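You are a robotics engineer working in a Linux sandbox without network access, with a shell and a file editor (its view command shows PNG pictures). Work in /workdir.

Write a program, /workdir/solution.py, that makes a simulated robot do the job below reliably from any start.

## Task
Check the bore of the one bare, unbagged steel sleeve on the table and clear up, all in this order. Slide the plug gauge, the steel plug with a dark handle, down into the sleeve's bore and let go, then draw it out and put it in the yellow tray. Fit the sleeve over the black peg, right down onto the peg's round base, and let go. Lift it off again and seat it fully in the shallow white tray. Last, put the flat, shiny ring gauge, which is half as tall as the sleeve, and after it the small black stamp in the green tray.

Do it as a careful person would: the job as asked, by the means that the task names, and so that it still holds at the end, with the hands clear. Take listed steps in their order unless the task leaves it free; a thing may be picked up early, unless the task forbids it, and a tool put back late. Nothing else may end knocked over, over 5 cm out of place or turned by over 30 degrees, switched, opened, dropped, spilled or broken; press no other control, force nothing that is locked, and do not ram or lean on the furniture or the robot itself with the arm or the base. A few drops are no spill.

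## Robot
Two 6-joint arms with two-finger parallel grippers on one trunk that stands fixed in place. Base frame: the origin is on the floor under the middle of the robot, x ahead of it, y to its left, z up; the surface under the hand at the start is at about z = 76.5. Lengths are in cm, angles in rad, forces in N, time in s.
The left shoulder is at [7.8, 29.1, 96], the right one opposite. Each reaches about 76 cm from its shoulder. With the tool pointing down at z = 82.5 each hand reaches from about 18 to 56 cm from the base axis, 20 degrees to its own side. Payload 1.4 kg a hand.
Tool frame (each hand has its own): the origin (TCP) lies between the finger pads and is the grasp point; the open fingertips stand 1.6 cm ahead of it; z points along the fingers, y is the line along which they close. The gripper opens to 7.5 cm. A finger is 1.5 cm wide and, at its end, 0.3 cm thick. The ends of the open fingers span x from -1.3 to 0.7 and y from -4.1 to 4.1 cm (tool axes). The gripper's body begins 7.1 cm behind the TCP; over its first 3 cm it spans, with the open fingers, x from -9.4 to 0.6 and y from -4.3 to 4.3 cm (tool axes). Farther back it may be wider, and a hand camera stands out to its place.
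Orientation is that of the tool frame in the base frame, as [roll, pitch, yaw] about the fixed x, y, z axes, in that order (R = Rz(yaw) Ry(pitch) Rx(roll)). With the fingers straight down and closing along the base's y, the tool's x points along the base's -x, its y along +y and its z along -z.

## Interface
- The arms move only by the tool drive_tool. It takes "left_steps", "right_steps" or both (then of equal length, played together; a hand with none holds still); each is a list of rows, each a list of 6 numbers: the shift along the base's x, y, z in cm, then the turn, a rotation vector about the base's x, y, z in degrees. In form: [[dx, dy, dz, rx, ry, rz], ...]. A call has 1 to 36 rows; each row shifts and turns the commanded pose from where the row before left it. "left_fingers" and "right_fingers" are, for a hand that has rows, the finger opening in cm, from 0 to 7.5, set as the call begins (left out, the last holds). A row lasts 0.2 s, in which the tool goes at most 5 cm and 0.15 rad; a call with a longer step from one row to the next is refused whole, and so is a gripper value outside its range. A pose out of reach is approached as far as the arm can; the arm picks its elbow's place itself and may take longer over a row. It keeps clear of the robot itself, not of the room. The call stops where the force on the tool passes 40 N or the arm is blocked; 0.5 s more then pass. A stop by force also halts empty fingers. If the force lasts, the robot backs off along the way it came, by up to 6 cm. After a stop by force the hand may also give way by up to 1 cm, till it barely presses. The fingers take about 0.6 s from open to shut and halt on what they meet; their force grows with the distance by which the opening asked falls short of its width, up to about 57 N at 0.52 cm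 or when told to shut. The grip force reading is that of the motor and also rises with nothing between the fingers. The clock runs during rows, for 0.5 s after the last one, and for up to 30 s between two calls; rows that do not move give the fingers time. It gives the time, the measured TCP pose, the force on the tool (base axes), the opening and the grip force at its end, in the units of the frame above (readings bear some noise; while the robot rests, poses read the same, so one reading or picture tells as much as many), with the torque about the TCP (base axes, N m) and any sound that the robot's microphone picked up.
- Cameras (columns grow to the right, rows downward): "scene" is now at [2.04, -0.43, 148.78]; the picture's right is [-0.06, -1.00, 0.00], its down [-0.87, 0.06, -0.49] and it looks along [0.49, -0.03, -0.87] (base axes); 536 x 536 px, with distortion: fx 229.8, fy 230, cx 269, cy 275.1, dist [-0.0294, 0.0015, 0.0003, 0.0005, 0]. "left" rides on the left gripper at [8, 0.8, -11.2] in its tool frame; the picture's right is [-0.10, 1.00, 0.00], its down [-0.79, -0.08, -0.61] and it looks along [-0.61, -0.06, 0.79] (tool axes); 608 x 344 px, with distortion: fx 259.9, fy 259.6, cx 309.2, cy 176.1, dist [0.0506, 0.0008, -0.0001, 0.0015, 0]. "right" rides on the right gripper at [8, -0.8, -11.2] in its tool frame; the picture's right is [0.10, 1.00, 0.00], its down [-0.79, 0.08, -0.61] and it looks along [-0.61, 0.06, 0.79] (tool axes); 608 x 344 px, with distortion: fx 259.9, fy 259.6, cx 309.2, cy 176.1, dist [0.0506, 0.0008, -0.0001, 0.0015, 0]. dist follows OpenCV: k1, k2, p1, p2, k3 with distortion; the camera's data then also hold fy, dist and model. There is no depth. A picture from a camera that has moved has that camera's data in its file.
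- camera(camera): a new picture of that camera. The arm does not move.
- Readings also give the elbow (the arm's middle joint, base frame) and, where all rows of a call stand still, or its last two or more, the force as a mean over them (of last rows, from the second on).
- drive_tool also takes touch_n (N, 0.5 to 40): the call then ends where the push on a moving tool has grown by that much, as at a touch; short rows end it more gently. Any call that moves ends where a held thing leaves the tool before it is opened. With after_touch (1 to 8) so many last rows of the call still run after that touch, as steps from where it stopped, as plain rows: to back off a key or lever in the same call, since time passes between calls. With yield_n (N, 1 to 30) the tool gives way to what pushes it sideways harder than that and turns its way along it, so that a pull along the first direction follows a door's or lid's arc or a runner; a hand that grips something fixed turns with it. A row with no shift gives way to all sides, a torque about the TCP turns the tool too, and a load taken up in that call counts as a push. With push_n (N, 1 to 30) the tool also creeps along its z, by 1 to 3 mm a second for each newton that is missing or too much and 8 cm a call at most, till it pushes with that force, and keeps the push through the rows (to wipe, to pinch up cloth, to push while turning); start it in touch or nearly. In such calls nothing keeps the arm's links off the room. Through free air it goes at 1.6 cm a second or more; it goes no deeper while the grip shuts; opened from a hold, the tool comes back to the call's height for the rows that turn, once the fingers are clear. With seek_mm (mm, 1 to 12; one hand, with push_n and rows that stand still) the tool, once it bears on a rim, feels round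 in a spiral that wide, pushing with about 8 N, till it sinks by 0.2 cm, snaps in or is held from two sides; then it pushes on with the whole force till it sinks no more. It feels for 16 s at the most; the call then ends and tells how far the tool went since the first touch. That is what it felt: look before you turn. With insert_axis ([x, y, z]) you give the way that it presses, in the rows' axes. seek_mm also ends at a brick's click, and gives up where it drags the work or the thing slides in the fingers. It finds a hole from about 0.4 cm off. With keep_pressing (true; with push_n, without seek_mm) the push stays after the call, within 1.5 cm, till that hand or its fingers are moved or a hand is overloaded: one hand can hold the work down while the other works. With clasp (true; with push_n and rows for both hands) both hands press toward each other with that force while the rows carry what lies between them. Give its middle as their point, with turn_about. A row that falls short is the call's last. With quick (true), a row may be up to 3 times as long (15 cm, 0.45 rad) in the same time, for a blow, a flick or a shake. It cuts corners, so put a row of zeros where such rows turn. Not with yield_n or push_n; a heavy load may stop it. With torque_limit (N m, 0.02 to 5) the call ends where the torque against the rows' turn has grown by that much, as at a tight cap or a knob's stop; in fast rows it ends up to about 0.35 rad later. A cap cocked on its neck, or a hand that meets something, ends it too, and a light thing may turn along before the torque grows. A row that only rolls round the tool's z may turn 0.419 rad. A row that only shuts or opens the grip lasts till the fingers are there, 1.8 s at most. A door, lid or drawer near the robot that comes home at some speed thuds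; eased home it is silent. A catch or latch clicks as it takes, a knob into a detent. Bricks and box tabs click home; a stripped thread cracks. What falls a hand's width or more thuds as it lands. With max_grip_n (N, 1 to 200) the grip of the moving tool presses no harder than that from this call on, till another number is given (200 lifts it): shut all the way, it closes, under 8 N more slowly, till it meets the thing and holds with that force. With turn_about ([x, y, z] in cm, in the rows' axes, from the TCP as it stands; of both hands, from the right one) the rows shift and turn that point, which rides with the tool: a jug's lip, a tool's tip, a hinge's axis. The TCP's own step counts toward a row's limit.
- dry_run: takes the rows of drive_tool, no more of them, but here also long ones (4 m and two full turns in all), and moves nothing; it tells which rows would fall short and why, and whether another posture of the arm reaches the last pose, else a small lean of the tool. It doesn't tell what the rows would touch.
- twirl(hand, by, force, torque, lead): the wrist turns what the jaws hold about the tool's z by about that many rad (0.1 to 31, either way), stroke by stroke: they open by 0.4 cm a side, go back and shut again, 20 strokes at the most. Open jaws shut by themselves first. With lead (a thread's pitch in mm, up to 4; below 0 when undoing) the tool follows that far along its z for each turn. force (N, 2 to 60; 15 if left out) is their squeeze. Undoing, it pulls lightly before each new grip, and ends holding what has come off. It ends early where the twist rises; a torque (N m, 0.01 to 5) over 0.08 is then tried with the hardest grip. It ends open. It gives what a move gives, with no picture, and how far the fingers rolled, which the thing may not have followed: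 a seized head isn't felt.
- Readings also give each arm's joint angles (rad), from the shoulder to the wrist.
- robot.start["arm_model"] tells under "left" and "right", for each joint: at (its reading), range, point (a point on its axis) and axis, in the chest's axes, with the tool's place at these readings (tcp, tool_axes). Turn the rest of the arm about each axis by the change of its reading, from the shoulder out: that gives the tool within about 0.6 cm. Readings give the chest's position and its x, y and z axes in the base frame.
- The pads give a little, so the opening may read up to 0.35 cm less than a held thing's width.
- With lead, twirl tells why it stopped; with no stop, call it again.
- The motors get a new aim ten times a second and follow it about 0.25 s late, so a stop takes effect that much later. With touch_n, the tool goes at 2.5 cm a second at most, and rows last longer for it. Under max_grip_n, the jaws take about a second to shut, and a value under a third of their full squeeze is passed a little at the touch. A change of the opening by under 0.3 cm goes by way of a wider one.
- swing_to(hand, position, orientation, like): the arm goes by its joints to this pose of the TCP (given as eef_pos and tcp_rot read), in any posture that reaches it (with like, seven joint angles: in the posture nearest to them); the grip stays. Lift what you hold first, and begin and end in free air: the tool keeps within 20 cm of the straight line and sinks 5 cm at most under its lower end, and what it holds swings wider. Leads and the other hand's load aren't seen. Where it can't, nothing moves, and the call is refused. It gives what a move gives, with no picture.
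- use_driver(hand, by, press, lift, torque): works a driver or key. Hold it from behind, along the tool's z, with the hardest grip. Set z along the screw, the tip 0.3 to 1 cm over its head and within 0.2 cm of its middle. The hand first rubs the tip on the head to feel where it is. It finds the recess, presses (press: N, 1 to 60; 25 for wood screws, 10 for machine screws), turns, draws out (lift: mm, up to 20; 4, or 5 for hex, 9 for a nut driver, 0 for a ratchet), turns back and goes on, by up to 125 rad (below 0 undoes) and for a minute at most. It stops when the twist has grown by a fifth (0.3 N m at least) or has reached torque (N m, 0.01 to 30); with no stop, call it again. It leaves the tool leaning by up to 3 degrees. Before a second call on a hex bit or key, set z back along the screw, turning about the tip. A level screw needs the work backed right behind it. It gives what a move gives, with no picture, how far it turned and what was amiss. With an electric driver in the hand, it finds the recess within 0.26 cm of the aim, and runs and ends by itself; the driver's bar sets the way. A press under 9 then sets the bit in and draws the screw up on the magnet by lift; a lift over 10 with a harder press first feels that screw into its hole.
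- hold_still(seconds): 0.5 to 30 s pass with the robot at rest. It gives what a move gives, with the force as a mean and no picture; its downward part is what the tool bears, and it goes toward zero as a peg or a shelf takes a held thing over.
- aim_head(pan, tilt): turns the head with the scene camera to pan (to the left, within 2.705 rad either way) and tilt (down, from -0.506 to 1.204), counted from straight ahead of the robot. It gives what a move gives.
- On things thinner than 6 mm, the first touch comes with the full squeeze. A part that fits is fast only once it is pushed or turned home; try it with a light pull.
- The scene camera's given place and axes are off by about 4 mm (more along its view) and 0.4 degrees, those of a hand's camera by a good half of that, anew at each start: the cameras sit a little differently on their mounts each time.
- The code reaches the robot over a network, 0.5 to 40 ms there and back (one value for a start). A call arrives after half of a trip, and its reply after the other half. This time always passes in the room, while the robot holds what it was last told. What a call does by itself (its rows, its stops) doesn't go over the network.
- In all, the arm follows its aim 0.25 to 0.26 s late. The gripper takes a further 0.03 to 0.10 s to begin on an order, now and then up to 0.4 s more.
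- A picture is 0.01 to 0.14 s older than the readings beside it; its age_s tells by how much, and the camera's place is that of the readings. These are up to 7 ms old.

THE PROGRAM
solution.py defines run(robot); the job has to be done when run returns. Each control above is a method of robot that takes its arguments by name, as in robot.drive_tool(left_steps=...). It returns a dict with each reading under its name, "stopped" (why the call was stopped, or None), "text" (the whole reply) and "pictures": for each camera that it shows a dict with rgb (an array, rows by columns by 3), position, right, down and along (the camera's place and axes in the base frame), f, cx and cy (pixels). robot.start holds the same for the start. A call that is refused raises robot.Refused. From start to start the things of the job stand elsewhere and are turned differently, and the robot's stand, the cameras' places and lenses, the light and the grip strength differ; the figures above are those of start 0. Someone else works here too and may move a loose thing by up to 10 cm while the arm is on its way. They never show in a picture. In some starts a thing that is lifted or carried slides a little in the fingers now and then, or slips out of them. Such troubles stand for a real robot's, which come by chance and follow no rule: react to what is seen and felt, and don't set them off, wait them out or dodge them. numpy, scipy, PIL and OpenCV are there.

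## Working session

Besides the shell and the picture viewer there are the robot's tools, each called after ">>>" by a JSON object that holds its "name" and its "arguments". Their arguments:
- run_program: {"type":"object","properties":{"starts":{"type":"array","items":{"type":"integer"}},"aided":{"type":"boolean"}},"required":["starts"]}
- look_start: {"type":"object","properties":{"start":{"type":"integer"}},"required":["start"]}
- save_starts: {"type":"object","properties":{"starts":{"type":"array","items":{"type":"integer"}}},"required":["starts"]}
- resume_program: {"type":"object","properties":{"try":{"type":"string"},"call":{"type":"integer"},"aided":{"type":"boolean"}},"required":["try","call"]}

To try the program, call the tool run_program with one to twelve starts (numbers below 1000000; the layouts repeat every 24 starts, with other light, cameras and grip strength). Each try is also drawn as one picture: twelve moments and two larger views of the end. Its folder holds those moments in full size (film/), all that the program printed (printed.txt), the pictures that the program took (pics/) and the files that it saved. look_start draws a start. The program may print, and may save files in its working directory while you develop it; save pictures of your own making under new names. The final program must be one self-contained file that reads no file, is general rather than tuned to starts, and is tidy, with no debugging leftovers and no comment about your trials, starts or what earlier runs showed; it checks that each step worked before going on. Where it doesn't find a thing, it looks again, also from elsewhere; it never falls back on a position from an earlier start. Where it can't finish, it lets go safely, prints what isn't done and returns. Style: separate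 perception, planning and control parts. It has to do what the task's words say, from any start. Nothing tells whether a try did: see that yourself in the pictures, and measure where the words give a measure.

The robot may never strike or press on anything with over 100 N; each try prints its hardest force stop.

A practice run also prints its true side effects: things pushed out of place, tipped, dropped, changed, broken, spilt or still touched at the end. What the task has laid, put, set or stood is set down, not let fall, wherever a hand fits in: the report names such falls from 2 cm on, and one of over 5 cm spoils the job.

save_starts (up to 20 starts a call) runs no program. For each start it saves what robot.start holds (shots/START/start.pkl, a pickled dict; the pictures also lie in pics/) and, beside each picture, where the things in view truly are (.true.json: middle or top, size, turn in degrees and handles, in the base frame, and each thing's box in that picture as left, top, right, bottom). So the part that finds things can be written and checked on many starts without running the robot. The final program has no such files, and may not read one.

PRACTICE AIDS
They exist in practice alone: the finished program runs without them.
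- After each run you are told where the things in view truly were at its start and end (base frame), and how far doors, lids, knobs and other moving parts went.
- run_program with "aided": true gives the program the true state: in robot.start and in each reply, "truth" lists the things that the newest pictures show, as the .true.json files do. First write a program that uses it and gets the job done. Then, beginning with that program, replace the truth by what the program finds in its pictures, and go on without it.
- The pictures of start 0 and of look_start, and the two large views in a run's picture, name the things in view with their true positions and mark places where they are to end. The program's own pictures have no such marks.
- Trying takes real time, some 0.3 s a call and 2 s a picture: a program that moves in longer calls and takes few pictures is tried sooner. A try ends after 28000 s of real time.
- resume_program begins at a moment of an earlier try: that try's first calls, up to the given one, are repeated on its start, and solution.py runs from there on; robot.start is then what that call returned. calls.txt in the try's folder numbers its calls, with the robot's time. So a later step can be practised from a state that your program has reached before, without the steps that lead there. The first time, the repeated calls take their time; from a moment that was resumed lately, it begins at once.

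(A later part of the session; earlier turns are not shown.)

```bash
cd /workdir; ls; wc -l src/*.py; cat src/a_base.py
```

```text
dev
pics
runs
shots
solution.py
src
start0
view
  303 src/a_base.py
  217 src/b_view.py
  396 src/c_world.py
  202 src/d_plan.py
  198 src/e_control.py
  330 src/f_job.py
   70 src/z_dev.py
 1716 total
"""Check a steel sleeve's bore with plug gauge and peg, then clear the bench.

Lengths are in cm and angles in rad. A pose is a 4 x 4 matrix in the base frame.
The file has five parts: geometry, perception, planning, control and the job itself.
"""
from contextlib import suppress
from dataclasses import dataclass

import cv2
import numpy as np
from scipy.spatial import ConvexHull
from scipy.spatial.transform import Rotation

TABLE = 76.5
UP = np.array([0.0, 0.0, 1.0])
DEG = np.pi / 180
OPEN = 7.5
HANDS = ("left", "right")


class Trouble(Exception):
    """A step did not work out; it may be tried again."""


class Lost(Trouble):
    """A step cannot go on before the hand has set down what it holds."""


# ======================================================================================
# Geometry
# ======================================================================================

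def unit(v):
    return v / np.maximum(np.linalg.norm(v, axis=-1, keepdims=True), 1e-12)


def turn(rotvec):
    rotvec = np.asarray(rotvec, float)
    return Rotation.from_rotvec(rotvec.reshape(-1, 3)).as_matrix().reshape(rotvec.shape + (3,))


def spin(axis, angles):
    return turn(np.multiply.outer(angles, axis))


def rotvec_of(matrix):
    return Rotation.from_matrix(matrix.reshape(-1, 3, 3)).as_rotvec().reshape(matrix.shape[:-1])


def angle_about(u, v, axis):
    return np.arctan2(np.cross(u, v) @ axis, (u * v).sum(-1) - (u @ axis) * (v @ axis))


def wrap(angle):
    return (angle + np.pi) % (2 * np.pi) - np.pi


def pose(place=(0, 0, 0), axes=np.eye(3)):
    """One pose, or a stack of them."""
    place, axes = np.asarray(place, float), np.asarray(axes, float)
    out = np.zeros(np.broadcast_shapes(place.shape[:-1], axes.shape[:-2]) + (4, 4))
    out[..., :3, :3], out[..., :3, 3], out[..., 3, 3] = axes, place, 1
    return out


def inverse(T):
    back = np.swapaxes(T[..., :3, :3], -1, -2)
    return pose(-(back @ T[..., :3, 3:])[..., 0], back)


def apply(T, points):
    return points @ np.swapaxes(T[..., :3, :3], -1, -2) + T[..., None, :3, 3]


def nudged(T, twist):
    """T shifted by twist[:3] and turned about its own origin by twist[3:]."""
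    twist = np.asarray(twist, float)
    return pose(T[..., :3, 3] + twist[..., :3], turn(twist[..., 3:]) @ T[..., :3, :3])


def twist_between(start, end):
    swing = rotvec_of(end[..., :3, :3] @ np.swapaxes(start[..., :3, :3], -1, -2))
    return np.concatenate([end[..., :3, 3] - start[..., :3, 3], swing], -1)


def raised(T, height):
    return pose(T[..., :3, 3] + np.multiply.outer(height, UP), T[..., :3, :3])


def standing(x, y, yaw=0.0, z=TABLE):
    return pose([x, y, z], spin(UP, yaw))


def lean_of(T):
    return np.arccos(np.clip(T[..., 2, 2], -1, 1))


def uprighted(T):
    """T turned the shortest way till its z points up."""
    return pose(T[:3, 3], turn(unit(np.cross(T[:3, 2], UP)) * lean_of(T)) @ T[:3, :3])


def apart(a, b):
    """Level distance between two poses."""
    return np.linalg.norm(a[..., :2, 3] - b[..., :2, 3], axis=-1)


def box(xs, ys, zs):
    return np.array([[x, y, z] for x in xs for y in ys for z in zs], float)


def arc(radius, z, start=-np.pi, end=np.pi, count=12):
    a = start + (end - start) * (np.arange(count) + 0.5) / count
    return np.c_[radius * np.cos(a), radius * np.sin(a), np.full(count, z)]


def section(half_x, half_y, corner, z):
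    """Outline of a level rectangle with round corners, a circle if all three sizes agree."""
    count = 13 if corner > 1.4 else 5
    rim = []
    for k, (sx, sy) in enumerate([(1, 1), (-1, 1), (-1, -1), (1, -1)]):
        a = (k + np.linspace(0, 1, count)) * np.pi / 2
        rim.append(np.c_[sx * (half_x - corner) + corner * np.cos(a),
                         sy * (half_y - corner) + corner * np.sin(a), np.full(count, z)])
    return np.concatenate(rim)


def disc(radius, z):
    return radius, radius, radius, z


class Solid:
    """A convex solid with sample points along its edges; it may be hollow and open above a height."""

    def __init__(self, corners, paint=None, spacing=0.5, hollow=np.inf):
        corners = np.unique(np.round(corners, 6), axis=0)
        hull = ConvexHull(corners)
        self.corners, self.paint, self.hollow = corners, paint, hollow
        self.faces = np.unique(np.round(hull.equations, 5), axis=0)
        rows = []
        for face, (triangle, others) in enumerate(zip(hull.simplices, hull.neighbors)):
            for k, other in enumerate(others):
                one, two = hull.equations[face, :3], hull.equations[other, :3]
                if other < face or one @ two > 0.99999:
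                    continue
                a, b = corners[np.delete(triangle, k)]
                count = max(1, round(np.linalg.norm(b - a) / spacing))
                rows += [[a + (b - a) * (i + 0.5) / count, unit(b - a), one, two] for i in range(count)]
        self.points, self.tangents, self.side_a, self.side_b = np.array(rows).transpose(1, 0, 2)
        self.sharp = (self.side_a * self.side_b).sum(1) < np.cos(50 * DEG)

    def span(self, eye, points, grow):
        """Where the rays from eye (0) through points (1) enter and leave the grown solid."""
        height = self.faces[:, :3] @ eye + self.faces[:, 3] - grow
        slope = (points - eye) @ self.faces[:, :3].T
        at = -height / np.where(np.abs(slope) < 1e-9, 1e-9, slope)
        return np.where(slope < 0, at, 0).max(1), np.where(slope >= 0, at, np.inf).min(1)

    def gap(self, points):
        return (points @ self.faces[:, :3].T + self.faces[:, 3]).max(-1)

    def covers(self, eye, points, margin):
        """Which points an eye sees in line with the solid, and which of them lie behind its surface."""
        enter, leave = self.span(eye, points, np.where(self.faces[:, 2] > 0.9, -0.1, margin))
        in_line, within = enter < leave, (enter < leave) & (leave > 1) & (points[:, 2] > self.hollow)
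        within[within] = self.gap(eye + enter[within, None] * (points[within] - eye) - 0.3 * UP) < -0.25
        return in_line, in_line & (enter < 1) & ~within


class Shape:
    """A thing made of stacked convex parts; the origin is the middle of its foot.

    parts: (paint, sections) each, a section being (half x, half y, corner radius, z).
    rings: (radius, z) of the edges that show through the mouth of its bore, the mouth first.
    shading: points that look light, then sets of points that look darker; if it is round, as seen from +x.
    shade: the most that the darker points have of the light ones' brightness.
    floor: height of the inner floor if it is a tray.
    """

    def __init__(self, parts, rings=(), shading=None, shade=0.85, floor=None):
        self.parts = [np.array(sections, float) for _, sections in parts]
        hollow = (floor or (rings[-1][1] if rings else np.inf)) - 0.2
        self.solids = [Solid(np.concatenate([section(*s) for s in sections]), paint, 0.8 if floor else 0.5, hollow)
                       for paint, sections in parts]
        self.rings, self.shading, self.shade, self.floor = rings, shading, shade, floor
        sections = np.concatenate(self.parts)
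        self.half, self.height = sections[:, :2].max(0), sections[:, 3].max()
        self.round = self.half[0] == self.half[1]
        self.hull = np.concatenate([section(*s)[::2] for s in sections])

    def gap(self, points):
        """About how far points in its own axes are from it; of a tray, from its wall."""
        x, y, z = np.moveaxis(points, -1, 0)
        gaps = []
        for sections in self.parts:
            half_x, half_y, corner = (np.interp(z, sections[:, 3], sections[:, k]) for k in range(3))
            dx, dy = np.abs(x) - half_x + corner, np.abs(y) - half_y + corner
            side = np.hypot(np.maximum(dx, 0), np.maximum(dy, 0)) + np.minimum(np.maximum(dx, dy), 0) - corner
            side = np.abs(side + 0.1) - 0.1 if self.floor else side
            gaps.append(np.maximum(side, np.maximum(z - sections[-1, 3], sections[0, 3] - z)))
        return np.min(gaps, axis=0)


SHAPES = {
    "peg": Shape([("dark", [disc(4.97, 0), disc(4.97, 1.1), disc(4.87, 1.2)]),
                  ("grey", [disc(2.25, 1.23), disc(2.26, 4.97), disc(1.8, 5.8)])]),
    "yellow tray": Shape([("yellow", [(8.6, 5.1, 0.3, 0), (9.5, 6.0, 1.2, 3.45)])], floor=0.4),
    "green tray": Shape([("green", [(8.6, 5.1, 0.3, 0), (9.5, 6.0, 1.2, 3.45)])], floor=0.4),
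    "white tray": Shape([("grey", [(8.25, 4.25, 0.3, 0), (9.0, 5.0, 1.1, 1.87)])], floor=0.35),
    "stamp": Shape([("grey", [(2.88, 1.38, 0.2, 0.35), (2.88, 1.38, 0.2, 1.78)]),
                    ("dark", [(2.42, 1.0, 0.38, 2.1), (2.58, 1.17, 0.55, 2.5), (2.58, 1.17, 0.55, 6.25),
                              (2.42, 1.0, 0.38, 6.63), (2.14, 0.73, 0.11, 6.8)])],
                   shading=(section(4.6, 3.1, 1.4, 0), *(box([x], (-0.5, 0.5), (3, 4.5, 6)) for x in (-1.9, 1.9))),
                   shade=0.56),
    "ring": Shape([("grey", [disc(3.1, 0), disc(3.1, 1.83)])], rings=[(1.46, 1.83)],
                  shading=(arc(2.3, 1.83, count=20), arc(1.46, 1.0, 2.3, 4.0))),
    "sleeve": Shape([("grey", [disc(3.38, 0), disc(3.38, 3.3), disc(3.28, 3.42)])],
                    rings=[(3.28, 3.42), (2.32, 2.15)],
                    shading=(arc(3.1, 3.3), arc(2.3, 1.3, 1.85, 4.45), arc(0.8, 2.2))),
    "plug": Shape([("grey", [disc(2.22, 0), disc(2.29, 0.3), disc(2.29, 2.6)]),
                   ("dark", [disc(1.05, 2.9), disc(1.05, 10.85)])],
                  shading=(arc(1.75, 2.6, -2.0, 2.0), box([0], [0], np.linspace(5, 10, 8))), shade=0.42),
}

# One finger in tool axes, with y counted outward from its pad.
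FINGER_WAIST = np.array([[0.5, 0, -1.0], [0.5, 0.75, -1.0], [-3.1, 0.1, -1.0], [-3.1, 0.75, -1.0]])
FINGER_TIP = np.r_[FINGER_WAIST, box((-0.7, 0.5), (0, 0.28), [1.6])]
FINGER_ROOT = np.r_[FINGER_WAIST, box((-7.3, 0.5), [2.5], [-5.3]), box((-9.1, 0.5), (0, 2.6), [-7.1])]
FINGERS = {side: [Solid(part * [1, side, 1], "dark", 0.3) for part in (FINGER_TIP, FINGER_ROOT)] for side in (-1, 1)}
PALM = Solid(box((-9.4, 0.6), (-5.2, 5.2), (-12.0, -6.3)), spacing=1.0)
LENS = Solid(box((6.3, 10.0), (-2.3, 2.3), (-13.2, -9.7)), spacing=1.0)
PLATE = Solid(box((-7.0, 16.5), (-40.5, 40.5), (86.5, 89.5)), spacing=99)


def hand_solids(tool, opening):
    """The gripper and its camera as (solid, pose) pairs."""
    fingers = [(solid, tool @ pose([0, side * opening / 2, 0])) for side in FINGERS for solid in FINGERS[side]]
    return fingers + [(PALM, tool), (LENS, tool)]


class Chain:
    """Kinematics of one arm: yaw, three parallel pitch joints, wrist yaw and roll."""

    def __init__(self, model, chest):
        ranges = np.array(model["range"])
        moving = ranges[:, 1] > ranges[:, 0]
        self.ranges, self.rest = ranges[moving], np.array(model["at"])[moving]
        self.points = apply(chest, np.array(model["point"])[moving])
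        self.axes = unit(np.array(model["axis"])[moving] @ chest[:3, :3].T)
        self.tool = chest @ pose(model["tcp"], Rotation.from_matrix(np.array(model["tool_axes"]).T).as_matrix())
        self.wrist = self.points[4] + self.axes[4] * ((self.points[5] - self.points[4]) @ self.axes[4])
        self.foot = self.points[0]

    def links(self, joints):
        """How each link has moved from the model's posture."""
        moves = [np.eye(4)]
        for k, (point, axis) in enumerate(zip(self.points, self.axes)):
            R = spin(axis, joints[..., k] - self.rest[k])
            moves.append(moves[-1] @ pose(point - R @ point, R))
        return moves[1:]

    def tool_at(self, joints):
        return self.links(joints)[-1] @ self.tool

    def solve(self, tools):
        """Joint angles for tool poses, and the length that the arm has to spare there."""
        P, A = self.points, self.axes
        moved = tools.reshape(-1, 4, 4) @ inverse(self.tool)
        wrist = apply(moved, self.wrist[None])[:, 0]
        swing = angle_about(self.wrist - P[0], wrist - P[0], A[0])
        back = spin(A[0], -swing)
        rest, wrist = back @ moved[:, :3, :3], P[0] + (back @ (wrist - P[0])[..., None])[..., 0]
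        roll_axis = rest @ A[5]
        sense = np.sign(np.cross(A[4], A[5]) @ A[1])
        yaw = sense * (np.arcsin(np.clip(roll_axis @ A[1], -1, 1)) - np.arcsin(A[5] @ A[1]))
        pitch = angle_about(spin(A[4], yaw) @ A[5], roll_axis, A[1])
        roll = rotvec_of(np.swapaxes(spin(A[1], pitch) @ spin(A[4], yaw), 1, 2) @ rest) @ A[5]
        span = wrist + spin(A[1], pitch) @ (P[3] - self.wrist) - P[1]
        upper, fore = P[2] - P[1], P[3] - P[2]
        a, b, c = np.linalg.norm(upper), np.linalg.norm(fore), np.linalg.norm(span, axis=1)
        bend = angle_about(upper, fore, A[2])
        elbow = np.sign(bend) * np.arccos(np.clip((c * c - a * a - b * b) / (2 * a * b), -1, 1)) - bend
        shoulder = angle_about(upper + spin(A[2], elbow) @ fore, span, A[1])
        joints = self.rest + np.c_[swing, shoulder, elbow, pitch - shoulder - elbow, yaw, roll]
        middle, stack = self.ranges.mean(1), tools.shape[:-2]
        return (middle + wrap(joints - middle)).reshape(stack + (6,)), (a + b - c).reshape(stack)

    def room(self, joints):
        """The least angle to a joint's limit."""
        return np.minimum(joints - self.ranges[:, 0], self.ranges[:, 1] - joints).min(-1)

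    def within(self, joints):
        return np.clip(joints, self.ranges[:, 0] + 0.03, self.ranges[:, 1] - 0.03)

    def solids(self, joints):
        """Rough boxes round the links, for what they hide from a camera."""
        links = self.links(joints)
        ends = [apply(links[k], self.points[k][None])[0] for k in (0, 2, 3, 4)]
        ends.append(apply(links[5] @ self.tool, np.array([[-4.3, 0, -8.0]]))[0])
        across = links[0][:3, :3] @ self.axes[1]
        cube = box(*[(-1, 1)] * 3) @ np.array([across, np.cross(UP, across), UP])
        ends = [end + size * cube for end, size in zip(ends, (2.2, 3.0, 3.2, 3.2, 3.2))]
        return [(Solid(np.r_[a, b], spacing=99), np.eye(4)) for a, b in zip(ends, ends[1:])]
```

```bash
cd /workdir; cat src/b_view.py
```

```text
# ======================================================================================
# Perception: edges of known shapes in one picture
# ======================================================================================

CONTRAST = {"grey": 10.0, "dark": 25.0, "yellow": 25.0, "green": 12.0}
BLURS = np.array([0.7, 1.0, 1.5, 2.2, 3.2, 4.5, 6.0])


def sample(image, pixels):
    """Bilinear look-up of any array of pixel places."""
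    flat = pixels.reshape(-1, 2).astype(np.float32)
    count = len(flat)
    flat = np.concatenate([flat, np.zeros((1024 - count % 1024, 2), np.float32)]).reshape(-1, 1024, 2)
    values = cv2.remap(image, flat, None, cv2.INTER_LINEAR, borderMode=cv2.BORDER_CONSTANT)
    return values.reshape((-1,) + image.shape[2:])[:count].reshape(pixels.shape[:-1] + image.shape[2:])


def camera_pose(picture):
    axes = np.array([picture["right"], picture["down"], picture["along"]], float).T
    return pose(picture["position"], Rotation.from_matrix(axes).as_matrix())


class View:
    """A picture, its lens, the camera's given and estimated poses, and the robot's parts in the way."""

    def __init__(self, source, picture):
        self.source, self.lens = source, picture
        self.camera = self.given = camera_pose(picture)
        self.size = np.array(picture["rgb"].shape[1::-1])
        red, green, blue = cv2.split(picture["rgb"].astype(np.float32))
        grey = (red + green + blue) / 3
        self.paint = {"grey": grey, "dark": -grey, "yellow": np.minimum(red, green) - blue,
                      "green": green - np.maximum(red, blue)}
        self.arms, self.slopes = [], {}

    @property
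    def eye(self):
        return self.camera[:3, 3]

    def scale(self, point):
        """Pixels to the centimetre at a point."""
        return self.lens["f"] / np.linalg.norm(point - self.eye)

    def pixels(self, seen):
        """Pixels of points given in camera axes."""
        depth = np.maximum(seen[..., 2], 0.5)
        x, y = np.clip(seen[..., 0] / depth, -2, 2), np.clip(seen[..., 1] / depth, -2, 2)
        k1, k2, p1, p2, k3 = self.lens.get("dist", np.zeros(5))
        r2 = x * x + y * y
        gain = 1 + r2 * (k1 + r2 * (k2 + r2 * k3))
        u = x * gain + 2 * p1 * x * y + p2 * (r2 + 2 * x * x)
        v = y * gain + p1 * (r2 + 2 * y * y) + 2 * p2 * x * y
        return np.stack([self.lens["f"] * u + self.lens["cx"],
                         self.lens.get("fy", self.lens["f"]) * v + self.lens["cy"]], -1)

    def project(self, points):
        return self.pixels(apply(inverse(self.camera), points))

    def shows(self, points, blockers=(), dark=False):
        """Which points lie in the frame and clear of the blockers' (solid, pose) pairs.

        Dark points do not show against a dark blocker behind them either.
        """
        seen = apply(inverse(self.camera), points)
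        at = self.pixels(seen)
        keep = (seen[:, 2] > 3) & (at > 3).all(1) & (at < self.size - 4).all(1)
        for solid, place in blockers:
            if keep.any():
                back, margin = inverse(place), min(2.5 / self.scale(place[:3, 3]), 0.6)
                in_line, hidden = solid.covers(apply(back, self.eye[None])[0], apply(back, points), margin)
                keep &= ~(hidden | (in_line & dark & (solid.paint == "dark")))
        return keep

    def slope(self, paint, blur):
        """Gradient of a paint, scaled so that a sharp step reads as its height."""
        blur = BLURS[np.abs(BLURS - blur).argmin()]
        if (paint, blur) not in self.slopes:
            smooth = cv2.GaussianBlur(self.paint[paint], (0, 0), blur)
            gain = np.sqrt(2 * np.pi * (blur ** 2 + 1)) / 8
            self.slopes[paint, blur] = cv2.merge([cv2.Sobel(smooth, -1, 1, 0, scale=gain),
                                                  cv2.Sobel(smooth, -1, 0, 1, scale=gain)])
        return self.slopes[paint, blur]


@dataclass
class Contour:
    """Visible edge points of a thing in its own axes, with their outward normals in the picture.

    The weights give each paint the same say; they would add up to 1 if nothing were hidden.
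    """
    points: np.ndarray
    normals: np.ndarray
    paints: np.ndarray
    weights: np.ndarray

    def __len__(self):
        return len(self.points)

    @property
    def share(self):
        return self.weights.sum()

    def only(self, which):
        return Contour(self.points[which], self.normals[which], self.paints[which], self.weights[which])

    def gradients(self, view, pixels, blur):
        """The picture's step across and along each edge, in units of its paint's contrast.

        The points run along the last axis but one. Steel may be lighter or darker than what
        is behind it; the other paints must fall off outward.
        """
        across, along = np.zeros((2,) + pixels.shape[:-1], np.float32)
        for paint in np.unique(self.paints):
            which = self.paints == paint
            slope = sample(view.slope(paint, blur), pixels[..., which, :]) / CONTRAST[paint]
            nx, ny = self.normals[which].T
            step = -(slope[..., 0] * nx + slope[..., 1] * ny)
            across[..., which] = np.abs(step) if paint == "grey" else step
            along[..., which] = np.abs(slope[..., 0] * ny - slope[..., 1] * nx)
        return across, along

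    def agreement(self, view, pixels, blur):
        """Up to 1: how far the picture has edges of the right way at these pixels."""
        across, along = self.gradients(view, pixels, blur)
        return np.maximum((across - along) / (np.abs(across) + along + 1), -0.2) @ self.weights / self.share

    def nearest_edges(self, view, pixels, reach):
        """Distance along each normal to the likeliest edge nearby, and how far to trust it."""
        steps = np.arange(-reach - 0.5, reach + 0.51, 0.5)
        across, along = self.gradients(view, pixels + steps[:, None, None] * self.normals, 0.7)
        strength = across * (across > 0.8 * along)
        before, middle, after = strength[:-2], strength[1:-1], strength[2:]
        peaks = np.where((middle >= before) & (middle > after) & (before > 0) & (after > 0), middle, 0)
        best = (np.sqrt(peaks) * np.exp(-0.5 * (steps[1:-1, None] / (0.7 * reach)) ** 2)).argmax(0)
        low, top, high, found = (a[best, np.arange(len(best))] for a in (before, middle, after, peaks))
        offset = steps[1:-1][best] + 0.25 * (high - low) / np.maximum(2 * top - low - high, 1e-6)
        return np.where(found > 0, offset, 0), found ** 2 / (found ** 2 + 1)


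def ring_edges(rings, eye):
    """Edges inside a bore that show through its mouth."""
    for radius, z in rings:
        mouth, top = rings[0]
        points, outward = arc(radius, z, count=40), arc(1, 0, count=40)
        exits = points + (eye - points) * (top - z) / max(eye[2] - z, 1e-3)
        seen = (np.linalg.norm(exits[:, :2], axis=1) < mouth + (0.01 if z == top else -0.12)) & (eye[2] > top)
        yield points[seen], np.cross(UP, outward[seen]), outward[seen], np.full(seen.sum(), "grey")


def solid_edges(solid, others, eye):
    """Outline of a solid, for steel also its front creases, where its thing leaves them in sight."""
    sight = eye - solid.points
    front_a, front_b = (solid.side_a * sight).sum(1) > 0, (solid.side_b * sight).sum(1) > 0
    seen = (front_a != front_b) | (front_a & front_b & solid.sharp & (solid.paint == "grey"))
    for other in others:
        enter, leave = other.span(eye, solid.points[seen], 0.02)
        seen[seen] = ~((enter < leave) & ((enter < 1) | (other.paint == solid.paint)))
    outward = solid.side_a[seen] + solid.side_b[seen]
    return solid.points[seen], solid.tangents[seen], outward, np.full(seen.sum(), solid.paint)


def contour_of(view, solids, rings, at, blockers=()):
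    """What the view should show of solids at a pose."""
    eye = apply(inverse(at), view.eye[None])[0]
    edges = [solid_edges(solid, [s for s in solids if s is not solid], eye) for solid in solids]
    points, tangents, outward, paints = map(np.concatenate, zip(*edges, *ring_edges(rings, eye)))
    keep = view.shows(apply(at, points), blockers, paints == "dark")
    here, ahead, out = (view.project(apply(at, (points + 0.02 * step)[keep])) for step in (0, tangents, outward))
    normals = unit(ahead - here)[:, ::-1] * [1, -1]
    normals *= np.where((normals * (out - here)).sum(1) < 0, -1, 1)[:, None]
    _, kind, counts = np.unique(paints, return_inverse=True, return_counts=True)
    return Contour(points[keep], normals, paints[keep], 1 / (len(counts) * counts[kind[keep]]))


def shading_of(view, shape, places, blockers=()):
    """From 0 to 1 for each pose: seen from afar, is the thing lighter and darker where it should be?"""
    if shape.shading is None or view.source != "scene":
        return np.ones(len(places))
    eye = apply(inverse(places[0]), view.eye[None])[0]
    facing = places @ pose(axes=spin(UP, shape.round * np.arctan2(eye[1], eye[0])))
    levels = []
    for points in shape.shading:
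        points = points[view.shows(apply(facing[0], points), blockers)]
        if len(points) < 3:
            return np.full(len(places), 0.7)
        levels.append(sample(view.paint["grey"], view.project(apply(facing, points))))
    light = levels[0].mean(1) - (2.0 * levels[0].std(1) if len(shape.rings) == 1 else 0)
    dark = np.max([level.mean(1) for level in levels[1:]], axis=0)
    return np.clip(1 + (shape.shade - dark / np.maximum(light, 1)) / 0.15, 0, 1)


def scan(view, shape, rest, spots, step, blockers, count=5):
    """The likeliest poses of a thing that rests in a given way on one of the spots."""
    turns = [0.0] if shape.round and lean_of(rest) % np.pi < 0.1 else \
        np.arange(0, np.pi if lean_of(rest) < 0.1 else 2 * np.pi, min(1.5 * step / shape.half[0], 0.35))
    tiles = np.floor(spots / (0.14 * (view.eye[2] - TABLE) + 1))
    scores, places = [np.zeros(0)], [np.zeros((0, 4, 4))]
    for tile in np.unique(tiles, axis=0):
        inside = spots[(tiles == tile).all(1)]
        inside = np.r_[inside.mean(0)[None], inside]
        for angle in turns:
            stack = pose(np.c_[inside, np.full(len(inside), TABLE)], spin(UP, angle)) @ rest
            contour = contour_of(view, shape.solids, shape.rings, stack[0])
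            if contour.share > 0.4:
                pixels = view.project(apply(stack, contour.points))
                score = contour.agreement(view, pixels, 0.55 * step * view.scale(stack[0, :3, 3]))
                scores.append(score * (0.5 + 0.5 * shading_of(view, shape, stack)))
                places.append(stack)
    scores, places, best = np.concatenate(scores), np.concatenate(places), []
    while len(best) < count and scores.max(initial=0) > 0.1:
        place = places[scores.argmax()]
        scores[apart(places, place) < 2.5] = 0
        if contour_of(view, shape.solids, shape.rings, place, blockers).share > 0.4:
            best.append(place)
    return best
```

```bash
cd /workdir; cat src/c_world.py
```

```text
# ======================================================================================
# Perception: one joint estimate of the arms, the cameras and the things
# ======================================================================================

def spread_of(shift, swing):
    return np.r_[np.broadcast_to(shift, 3), np.broadcast_to(swing, 3)]


SLACK = spread_of(0.13, 0.35 * DEG)
SEEN, SEEN_AFAR, GONE, FOUND_CLOSE = 0.35, 0.22, 0.2, 0.43
FITS = {"plug": ("sleeve", 0.0), "sleeve": ("peg", 1.2)}
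FOUND = {"peg": 0.36, "yellow tray": 0.42, "green tray": 0.42, "white tray": 0.5,
         "stamp": 0.42, "ring": 0.38, "sleeve": 0.3, "plug": 0.28}


class Estimate:
    """A Gaussian over named blocks of numbers."""
    STEP = 1e-4

    def __init__(self):
        self.mean, self.cov, self.slots = np.zeros(0), np.zeros((0, 0)), {}

    def fade(self, key, spread, keep=0.0):
        """Let a block forget: wholly, so that it is zero with that spread, or but for a part."""
        if key not in self.slots:
            self.slots[key] = slice(len(self.mean), len(self.mean) + len(spread))
            self.mean, self.cov = np.pad(self.mean, (0, len(spread))), np.pad(self.cov, (0, len(spread)))
        slot = self.slots[key]
        self.mean[slot] *= keep
        self.cov[slot] *= keep
        self.cov[:, slot] *= keep
        self.loosen(key, spread * np.sqrt(1 - keep ** 2))

    def set(self, key, mean, spread):
        self.fade(key, spread)
        self.mean[self.slots[key]] = mean

    def loosen(self, key, spread):
        """Add doubt: a spread for each number, or rows that each are one sigma of a joint change."""
        changes = np.diag(spread) if np.ndim(spread) == 1 else spread
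        self.cov[self.slots[key], self.slots[key]] += changes.T @ changes

    def probes(self, state):
        """The state itself, then the state with each number changed a little."""
        return state + self.STEP * np.eye(len(state) + 1, len(state), -1)

    def updated(self, state, slope, miss, weight):
        """Mean and covariance after measurements that miss by so much at this state."""
        info = slope.T @ (slope * weight[:, None])
        cov = np.linalg.solve(np.eye(len(state)) + self.cov @ info, self.cov)
        return self.mean + cov @ slope.T @ (weight * (miss + slope @ (state - self.mean))), (cov + cov.T) / 2


@dataclass
class Thing:
    """Where a thing is kept: its pose in its host's axes (a hand, another thing or none)."""
    host: str
    anchor: np.ndarray
    missing: bool = False


class World:
    """What is known of the arms and the things.

    An arm's true pose differs from its reading by joint offsets, a shift of its base and
    some slack that changes as it moves; these are estimated along with the things' poses.
    """

    def __init__(self, start):
        chest = pose(start["chest position"], np.array(start["chest axes"]).T)
        self.chains = {hand: Chain(start["arm_model"][hand], chest) for hand in HANDS}
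        self.reading, self.opening, self.looked_from = {}, {}, {}
        self.things, self.doubted = {}, []
        self.estimate, self.random = Estimate(), np.random.default_rng(0)
        self.read(start)
        self.mounts = {hand: inverse(self.reading[hand]) @ camera_pose(start["pictures"][hand]) for hand in HANDS}
        self.estimate.fade("scene", spread_of([0.3, 0.3, 0.5], 0.35 * DEG))
        for name in SHAPES:
            self.estimate.fade(name, np.zeros(6))
        for hand in HANDS:
            self.estimate.fade((hand, "offsets"), np.full(6, 2.2 * DEG))
            self.estimate.fade((hand, "base"), np.full(3, 2.5))
            self.estimate.fade((hand, "slack"), SLACK)
            self.estimate.fade((hand, "mount"), spread_of(0.25, 0.3 * DEG))
            self.looked_from[hand] = self.joints(hand)
            probes = self.estimate.probes(self.estimate.mean)
            tips = self.tool(hand, probes)[:, :3, 3]
            slope = (tips[1:] - tips[0]).T / Estimate.STEP
            self.estimate.mean, self.estimate.cov = self.estimate.updated(probes[0], slope, np.zeros(3), np.ones(3))

    def read(self, reply):
        for hand in HANDS:
            axes = Rotation.from_euler("xyz", reply[f"{hand}_tcp_rot"]).as_matrix()
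            self.reading[hand] = pose(reply[f"{hand}_eef_pos"], axes)
            self.opening[hand] = float(reply[f"{hand}_opening"])

    # Poses, for the best estimate or for a stack of states.

    def part(self, key, states):
        return (self.estimate.mean if states is None else states)[..., self.estimate.slots[key]]

    def joints(self, hand):
        return self.chains[hand].solve(self.reading[hand])[0]

    def tool(self, hand, states=None, joints=None):
        """The tool's true pose, now or when the joints read as given."""
        joints = self.joints(hand) if joints is None else joints
        tool = self.chains[hand].tool_at(joints + self.part((hand, "offsets"), states))
        return pose(self.part((hand, "base"), states)) @ nudged(tool, self.part((hand, "slack"), states))

    def joints_for(self, hand, tools):
        """The joint readings that give true tool poses, and the length to spare."""
        tools = nudged(pose(-self.part((hand, "base"), None)) @ tools, -self.part((hand, "slack"), None))
        joints, spare = self.chains[hand].solve(tools)
        return joints - self.part((hand, "offsets"), None), spare

    def place(self, name, states=None):
        """The pose of a thing or a hand; with no name, that of the table's top."""
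        if name is None:
            return standing(0, 0)
        if name in HANDS:
            return self.tool(name, states)
        thing = self.things[name]
        return self.place(thing.host, states) @ nudged(thing.anchor, self.part(name, states))

    def camera(self, view, states=None):
        if view.source == "scene":
            return view.given @ nudged(np.eye(4), self.part("scene", states))
        mount = nudged(self.mounts[view.source], self.part((view.source, "mount"), states))
        return self.tool(view.source, states) @ mount

    def put(self, name, place, shift=0.0, host=None):
        """Note anew where a thing is, give or take a shift."""
        self.things[name] = Thing(host, inverse(self.place(host)) @ place)
        self.estimate.fade(name, np.zeros(6))
        self.estimate.loosen(name, self.play(name, shift))

    def centre(self, name, other):
        """Note that a standing thing has followed another that is fitted to it."""
        shift = (self.place(other) - self.place(name))[:3, 3] * [1, 1, 0]
        self.things[name].anchor[:3, 3] += shift @ self.place(self.things[name].host)[:3, :3]
        self.estimate.loosen(name, self.play(name, 0.15))

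    def load(self, hand):
        return next((name for name, thing in self.things.items() if thing.host == hand), None)

    def lose(self, name):
        """Note that a thing is no longer where it was, and suppose it on the table below."""
        place = uprighted(self.place(name))
        self.put(name, raised(place, TABLE - place[2, 3]), 1.0)
        self.things[name].missing = True

    def play(self, name, shift):
        """The ways in which a thing may have moved by about so much, as rows of twists.

        In the fingers it mostly slides down, and it may swing about the line between the pads.
        """
        shape, thing = SHAPES[name], self.things[name]
        if thing.host in HANDS:
            down, swing = -self.tool(thing.host)[2, :3], np.array([0, 0.12, 0])
            return shift * np.r_[[np.r_[down, 0, 0, 0], np.r_[np.cross(swing, thing.anchor[:3, 3]), swing]],
                                 np.diag(spread_of(0.15, 0.02))]
        turning = 0 if shape.round and lean_of(thing.anchor) < 0.1 else 1 / shape.half[0]
        return shift * np.diag([1, 1, 0.02, 0, 0, turning])

    # Matching the estimate with a picture.

    def blockers(self, view, name, state=None):
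        """The solids that may hide a thing."""
        solids = [(PLATE, np.eye(4))] + view.arms
        for hand in HANDS if view.source == "scene" else [view.source]:
            solids += hand_solids(self.tool(hand, state), self.opening[hand])[:6 if view.source == "scene" else 5]
        for other, thing in self.things.items():
            if other != name and not thing.missing:
                solids += [(solid, self.place(other, state)) for solid in SHAPES[other].solids]
        return solids

    def contour(self, view, name, state):
        view.camera, shape = self.camera(view, state), SHAPES[name]
        return contour_of(view, shape.solids, shape.rings, self.place(name, state), self.blockers(view, name, state))

    def score(self, view, name, state):
        """How well the picture bears out a thing's pose, and the share of it that is in sight."""
        contour, place = self.contour(view, name, state), self.place(name, state)
        if len(contour) < 10:
            return 0.0, 0.0
        blur = 0.7 if view.source == "scene" else max(1.0, 0.08 * view.scale(place[:3, 3]))
        edges = contour.agreement(view, view.project(apply(place, contour.points)), blur)
        shading = shading_of(view, SHAPES[name], place[None], self.blockers(view, name, state))[0]
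        return edges * (0.5 + 0.5 * shading), contour.share

    def climb(self, view, names, state, basis, count):
        """Cross-entropy search for the state that best fits the edges; basis rows are one sigma long."""
        middle, cov = np.zeros(len(basis)), np.eye(len(basis))
        for stage in range(7):
            offsets = self.random.multivariate_normal(middle, cov, count if stage == 0 else max(count // 4, 120))
            states = state + offsets @ basis
            back, tracks = inverse(self.camera(view, states)), []
            for name in names:
                contour = self.contour(view, name, state + middle @ basis)
                if len(contour) >= 10:
                    tracks.append((contour, view.pixels(apply(back @ self.place(name, states), contour.points))))
            if not tracks:
                break
            scatter = np.median(np.concatenate([pixels.std(0).max(1) for _, pixels in tracks]))
            scores = sum(len(c) * c.agreement(view, pixels, 0.5 * scatter) for c, pixels in tracks)
            best = offsets[np.argsort(-scores)[:14]]
            middle, cov = best.mean(0), 1.2 * np.cov(best.T) + 0.06 * cov
            if scatter < 1.2:
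                break
        return state + middle @ basis

    def nudge(self, view, name, state, cov):
        """Search one thing's pose alone."""
        sizes, ways = np.linalg.eigh(cov)
        basis = np.zeros((6, len(state)))
        basis[:, self.estimate.slots[name]] = (ways * np.sqrt(np.maximum(sizes, 0))).T
        return self.climb(view, [name], state, basis, 300)

    def marks(self, names):
        return [name for name in names if not self.things[name].missing and self.things[name].host not in HANDS]

    def lock_on(self, view, names):
        """Search the camera's pose, then that of each thing, as far as they are in doubt."""
        state, cov = self.estimate.mean, self.estimate.cov
        cameras = self.camera(view, self.estimate.probes(state))
        slope = twist_between(cameras[0], cameras[1:]).T / Estimate.STEP
        doubt = slope @ cov @ slope.T
        basis = np.linalg.solve(np.linalg.cholesky(doubt), slope @ cov)
        count = 3000 if doubt[3:, 3:].trace() > (2 * DEG) ** 2 else 500
        state = self.climb(view, self.marks(names), state, 1.3 * basis, count)
        for name in names:
            slot = self.estimate.slots[name]
            state = self.nudge(view, name, state, 2 * (cov - basis.T @ basis)[slot, slot])
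        return state

    def support(self, view, names, state):
        """How well the picture bears out the standing things taken together."""
        marks = [self.score(view, name, state) for name in self.marks(names)]
        scores, shares = np.array([mark for mark in marks if mark[1] > 0.25] or [(1.0, 1.0)]).T
        return scores @ shares / shares.sum()

    def lock_afresh(self, view, names, state):
        """Search again with more doubt about the arm, and keep that doubt if it helps."""
        cov = self.estimate.cov.copy()
        self.estimate.loosen((view.source, "offsets"), np.full(6, 1.5 * DEG))
        for name in self.marks(names):
            self.estimate.loosen(name, self.play(name, 0.3))
        other = self.lock_on(view, names)
        self.relock = self.support(view, names, other), self.support(view, names, state)
        if SEEN + 0.08 < self.support(view, names, other) < 1:
            return other
        self.estimate.cov = cov
        return state

    def follow_slip(self, view, name, state):
        """Take a held thing to have slid in the fingers only if the picture clearly says so."""
        play, slides = self.play(name, 1.0), []
        near = play * np.r_[0.3, 1.0, np.full(6, 0.6)][:, None]
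        for slide in np.arange(0.0, 3.1, 0.6):
            slid = state.copy()
            slid[self.estimate.slots[name]] += slide * play[0]
            slides.append(self.nudge(view, name, slid, near.T @ near))
        score, share = self.score(view, name, state)
        scores, shares = np.array([self.score(view, name, slid) for slid in slides]).T
        scores *= np.sqrt(np.minimum(shares / max(share, 0.1), 1))
        self.slip = max(scores), score
        if max(scores) < 1.15 * max(score, 0.1) + 0.05:
            return state
        self.estimate.loosen(name, play)
        return slides[np.argmax(scores)]

    def fit(self, view, names, state):
        """Update the estimate from the edges of things, and of the empty fingers."""
        hand = view.source
        for reach in (3, 2, 2) if hand in HANDS else (1.5, 1.5):
            probes = self.estimate.probes(state)
            back = inverse(self.camera(view, probes))
            tracks = [(self.contour(view, name, state), self.place(name, probes), 1.0 if SHAPES[name].floor else 0.5, reach)
                      for name in names]
            if hand in HANDS and not self.load(hand):
                for side, solids in FINGERS.items():
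                    places = self.tool(hand, probes) @ pose([0, side * self.opening[hand] / 2, 0])
                    contour = contour_of(view, solids, (), places[0])
                    tracks.append((contour.only(contour.points[:, 2] > -0.9), places, 1.0, reach ** 2 - 1))
            rows = []
            for contour, places, noise, far in tracks:
                if len(contour) >= 6:
                    pixels = view.pixels(apply(back @ places, contour.points))
                    miss, trust = contour.nearest_edges(view, pixels[0], far)
                    weight = trust / (1 + (2.5 * miss / far) ** 2)
                    weight *= min(1.0, 16 / max(weight.sum(), 1)) / noise ** 2
                    rows.append((((pixels[1:] - pixels[0]) * contour.normals).sum(-1).T / Estimate.STEP, miss, weight))
            if not rows:
                return
            state, cov = self.estimate.updated(state, *map(np.concatenate, zip(*rows)))
        self.estimate.mean, self.estimate.cov = state, cov
        view.camera = self.camera(view)

    def observe(self, source, picture):
        """Take in a picture. Returns its view and the names of the things that it bears out."""
        view, travel = View(source, picture), 0.0
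        if source == "scene":
            view.arms = [solid for hand in HANDS for solid in self.chains[hand].solids(self.joints(hand))]
        else:
            self.reading[source] = view.given @ inverse(self.mounts[source])
            travel = np.abs(self.joints(source) - self.looked_from[source]).sum()
            self.estimate.fade((source, "slack"), SLACK, np.exp(-0.03 - travel))
            self.estimate.loosen((source, "offsets"), np.full(6, 0.08 * DEG * np.sqrt(travel)))
            self.looked_from[source] = self.joints(source)
        names = self.marks(self.things) if source == "scene" else \
            [name for name, thing in self.things.items() if thing.host not in HANDS or thing.host == source]
        for name in names:
            self.estimate.loosen(name, self.play(name, 0.03))
        state, seen = self.lock_on(view, names), []
        if source in HANDS and self.support(view, names, state) < SEEN:
            state = self.lock_afresh(view, names, state)
        if source in HANDS and self.load(source):
            state = self.follow_slip(view, self.load(source), state)
        for name in names:
            thing, (score, share) = self.things[name], self.score(view, name, state)
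            enough = SEEN_AFAR if source == "scene" or thing.host == source else SEEN
            if share > 0.18 and score > enough + 0.12 * thing.missing:
                seen.append(name)
                thing.missing = False
            else:
                state[self.estimate.slots[name]] = self.part(name, None)
                thing.missing |= share > 0.5 and score < GONE and thing.host not in HANDS
        self.fit(view, seen, state)
        return view, seen

    # Finding things.

    def distance(self, spots):
        """How far spots on the table are from the nearer arm's foot."""
        return np.min([np.linalg.norm(spots - chain.foot[:2], axis=1) for chain in self.chains.values()], axis=0)

    def free_spots(self, view, name, step, near):
        """Places on the table within reach and in sight where no other thing stands."""
        spots = np.mgrid[-10:80:step, -75:75:step].reshape(2, -1).T
        spots = spots[self.distance(spots) < 72 if near is None else np.linalg.norm(spots - near[:2, 3], axis=1) < 14]
        points = np.c_[spots, np.full(len(spots), TABLE + 0.5)]
        free = view.shows(points, [(PLATE, np.eye(4))])
        for other, thing in self.things.items():
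            if other != name and not thing.missing and thing.host is None:
                local, shape = apply(inverse(self.place(other)), points), SHAPES[other]
                free &= shape.gap(local) > 0.7 * SHAPES[name].half[1]
                if SHAPES[name].floor:
                    free &= (np.abs(local[:, :2]) > shape.half).any(1)
        return spots[free]

    def resting(self, name, place):
        """What a thing found at a pose on the table rests on, and its pose there."""
        for other, thing in self.things.items():
            shape, local = SHAPES[other], (inverse(self.place(other)) @ place)[:2, 3]
            if shape.floor and not SHAPES[name].floor and not thing.missing and (np.abs(local) < shape.half).all():
                return other, raised(place, shape.floor)
        return None, place

    def trust(self, name, place):
        """Less than 1 for a place out of easy reach; nothing where a close look has shown that a thing is not."""
        if any(other == name and apart(place, empty) < 2.0 for other, empty in self.doubted):
            return 0.0
        return 1 - (0 if SHAPES[name].floor else 0.35) * np.clip((self.distance(place[None, :2, 3])[0] - 55) / 12, 0, 1)

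    def search(self, view, name, near=None):
        """Look for a thing all over a picture, or near a pose; note its place if it is there."""
        shape, finds = SHAPES[name], []
        before = (self.place(name), 0.3, self.things[name].host) if name in self.things else None
        step = 1.0 if shape.floor else 0.5
        view.camera = self.camera(view)
        places = scan(view, shape, np.eye(4), self.free_spots(view, name, step, near), step, self.blockers(view, name))
        guesses = [(*self.resting(name, place), 0.7 * step) for place in places]
        host, seat = FITS.get(name, (None, 0))
        if before and host in self.marks(self.things):
            guesses.append((host, raised(self.place(host), seat), 0.03))
        for host, place, shift in guesses:
            self.put(name, place, 0.0, host)
            state = self.nudge(view, name, self.estimate.mean, self.play(name, shift) ** 2)
            score, share = self.score(view, name, state)
            score *= min(1.0, share + (0.15 if host is None else 0.45)) * self.trust(name, self.place(name, state))
            finds.append((score, self.place(name, state), 4 * shift, host))
        self.finds = finds
        score, *found = max(finds, key=lambda find: find[0], default=(0.0,))
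        if score > (FOUND[name] if view.source == "scene" else FOUND_CLOSE):
            self.put(name, *found)
            self.fit(view, [name], self.estimate.mean)
            return True
        if before:
            self.put(name, *before)
            self.things[name].missing = True
        else:
            self.things.pop(name, None)
        return False
```

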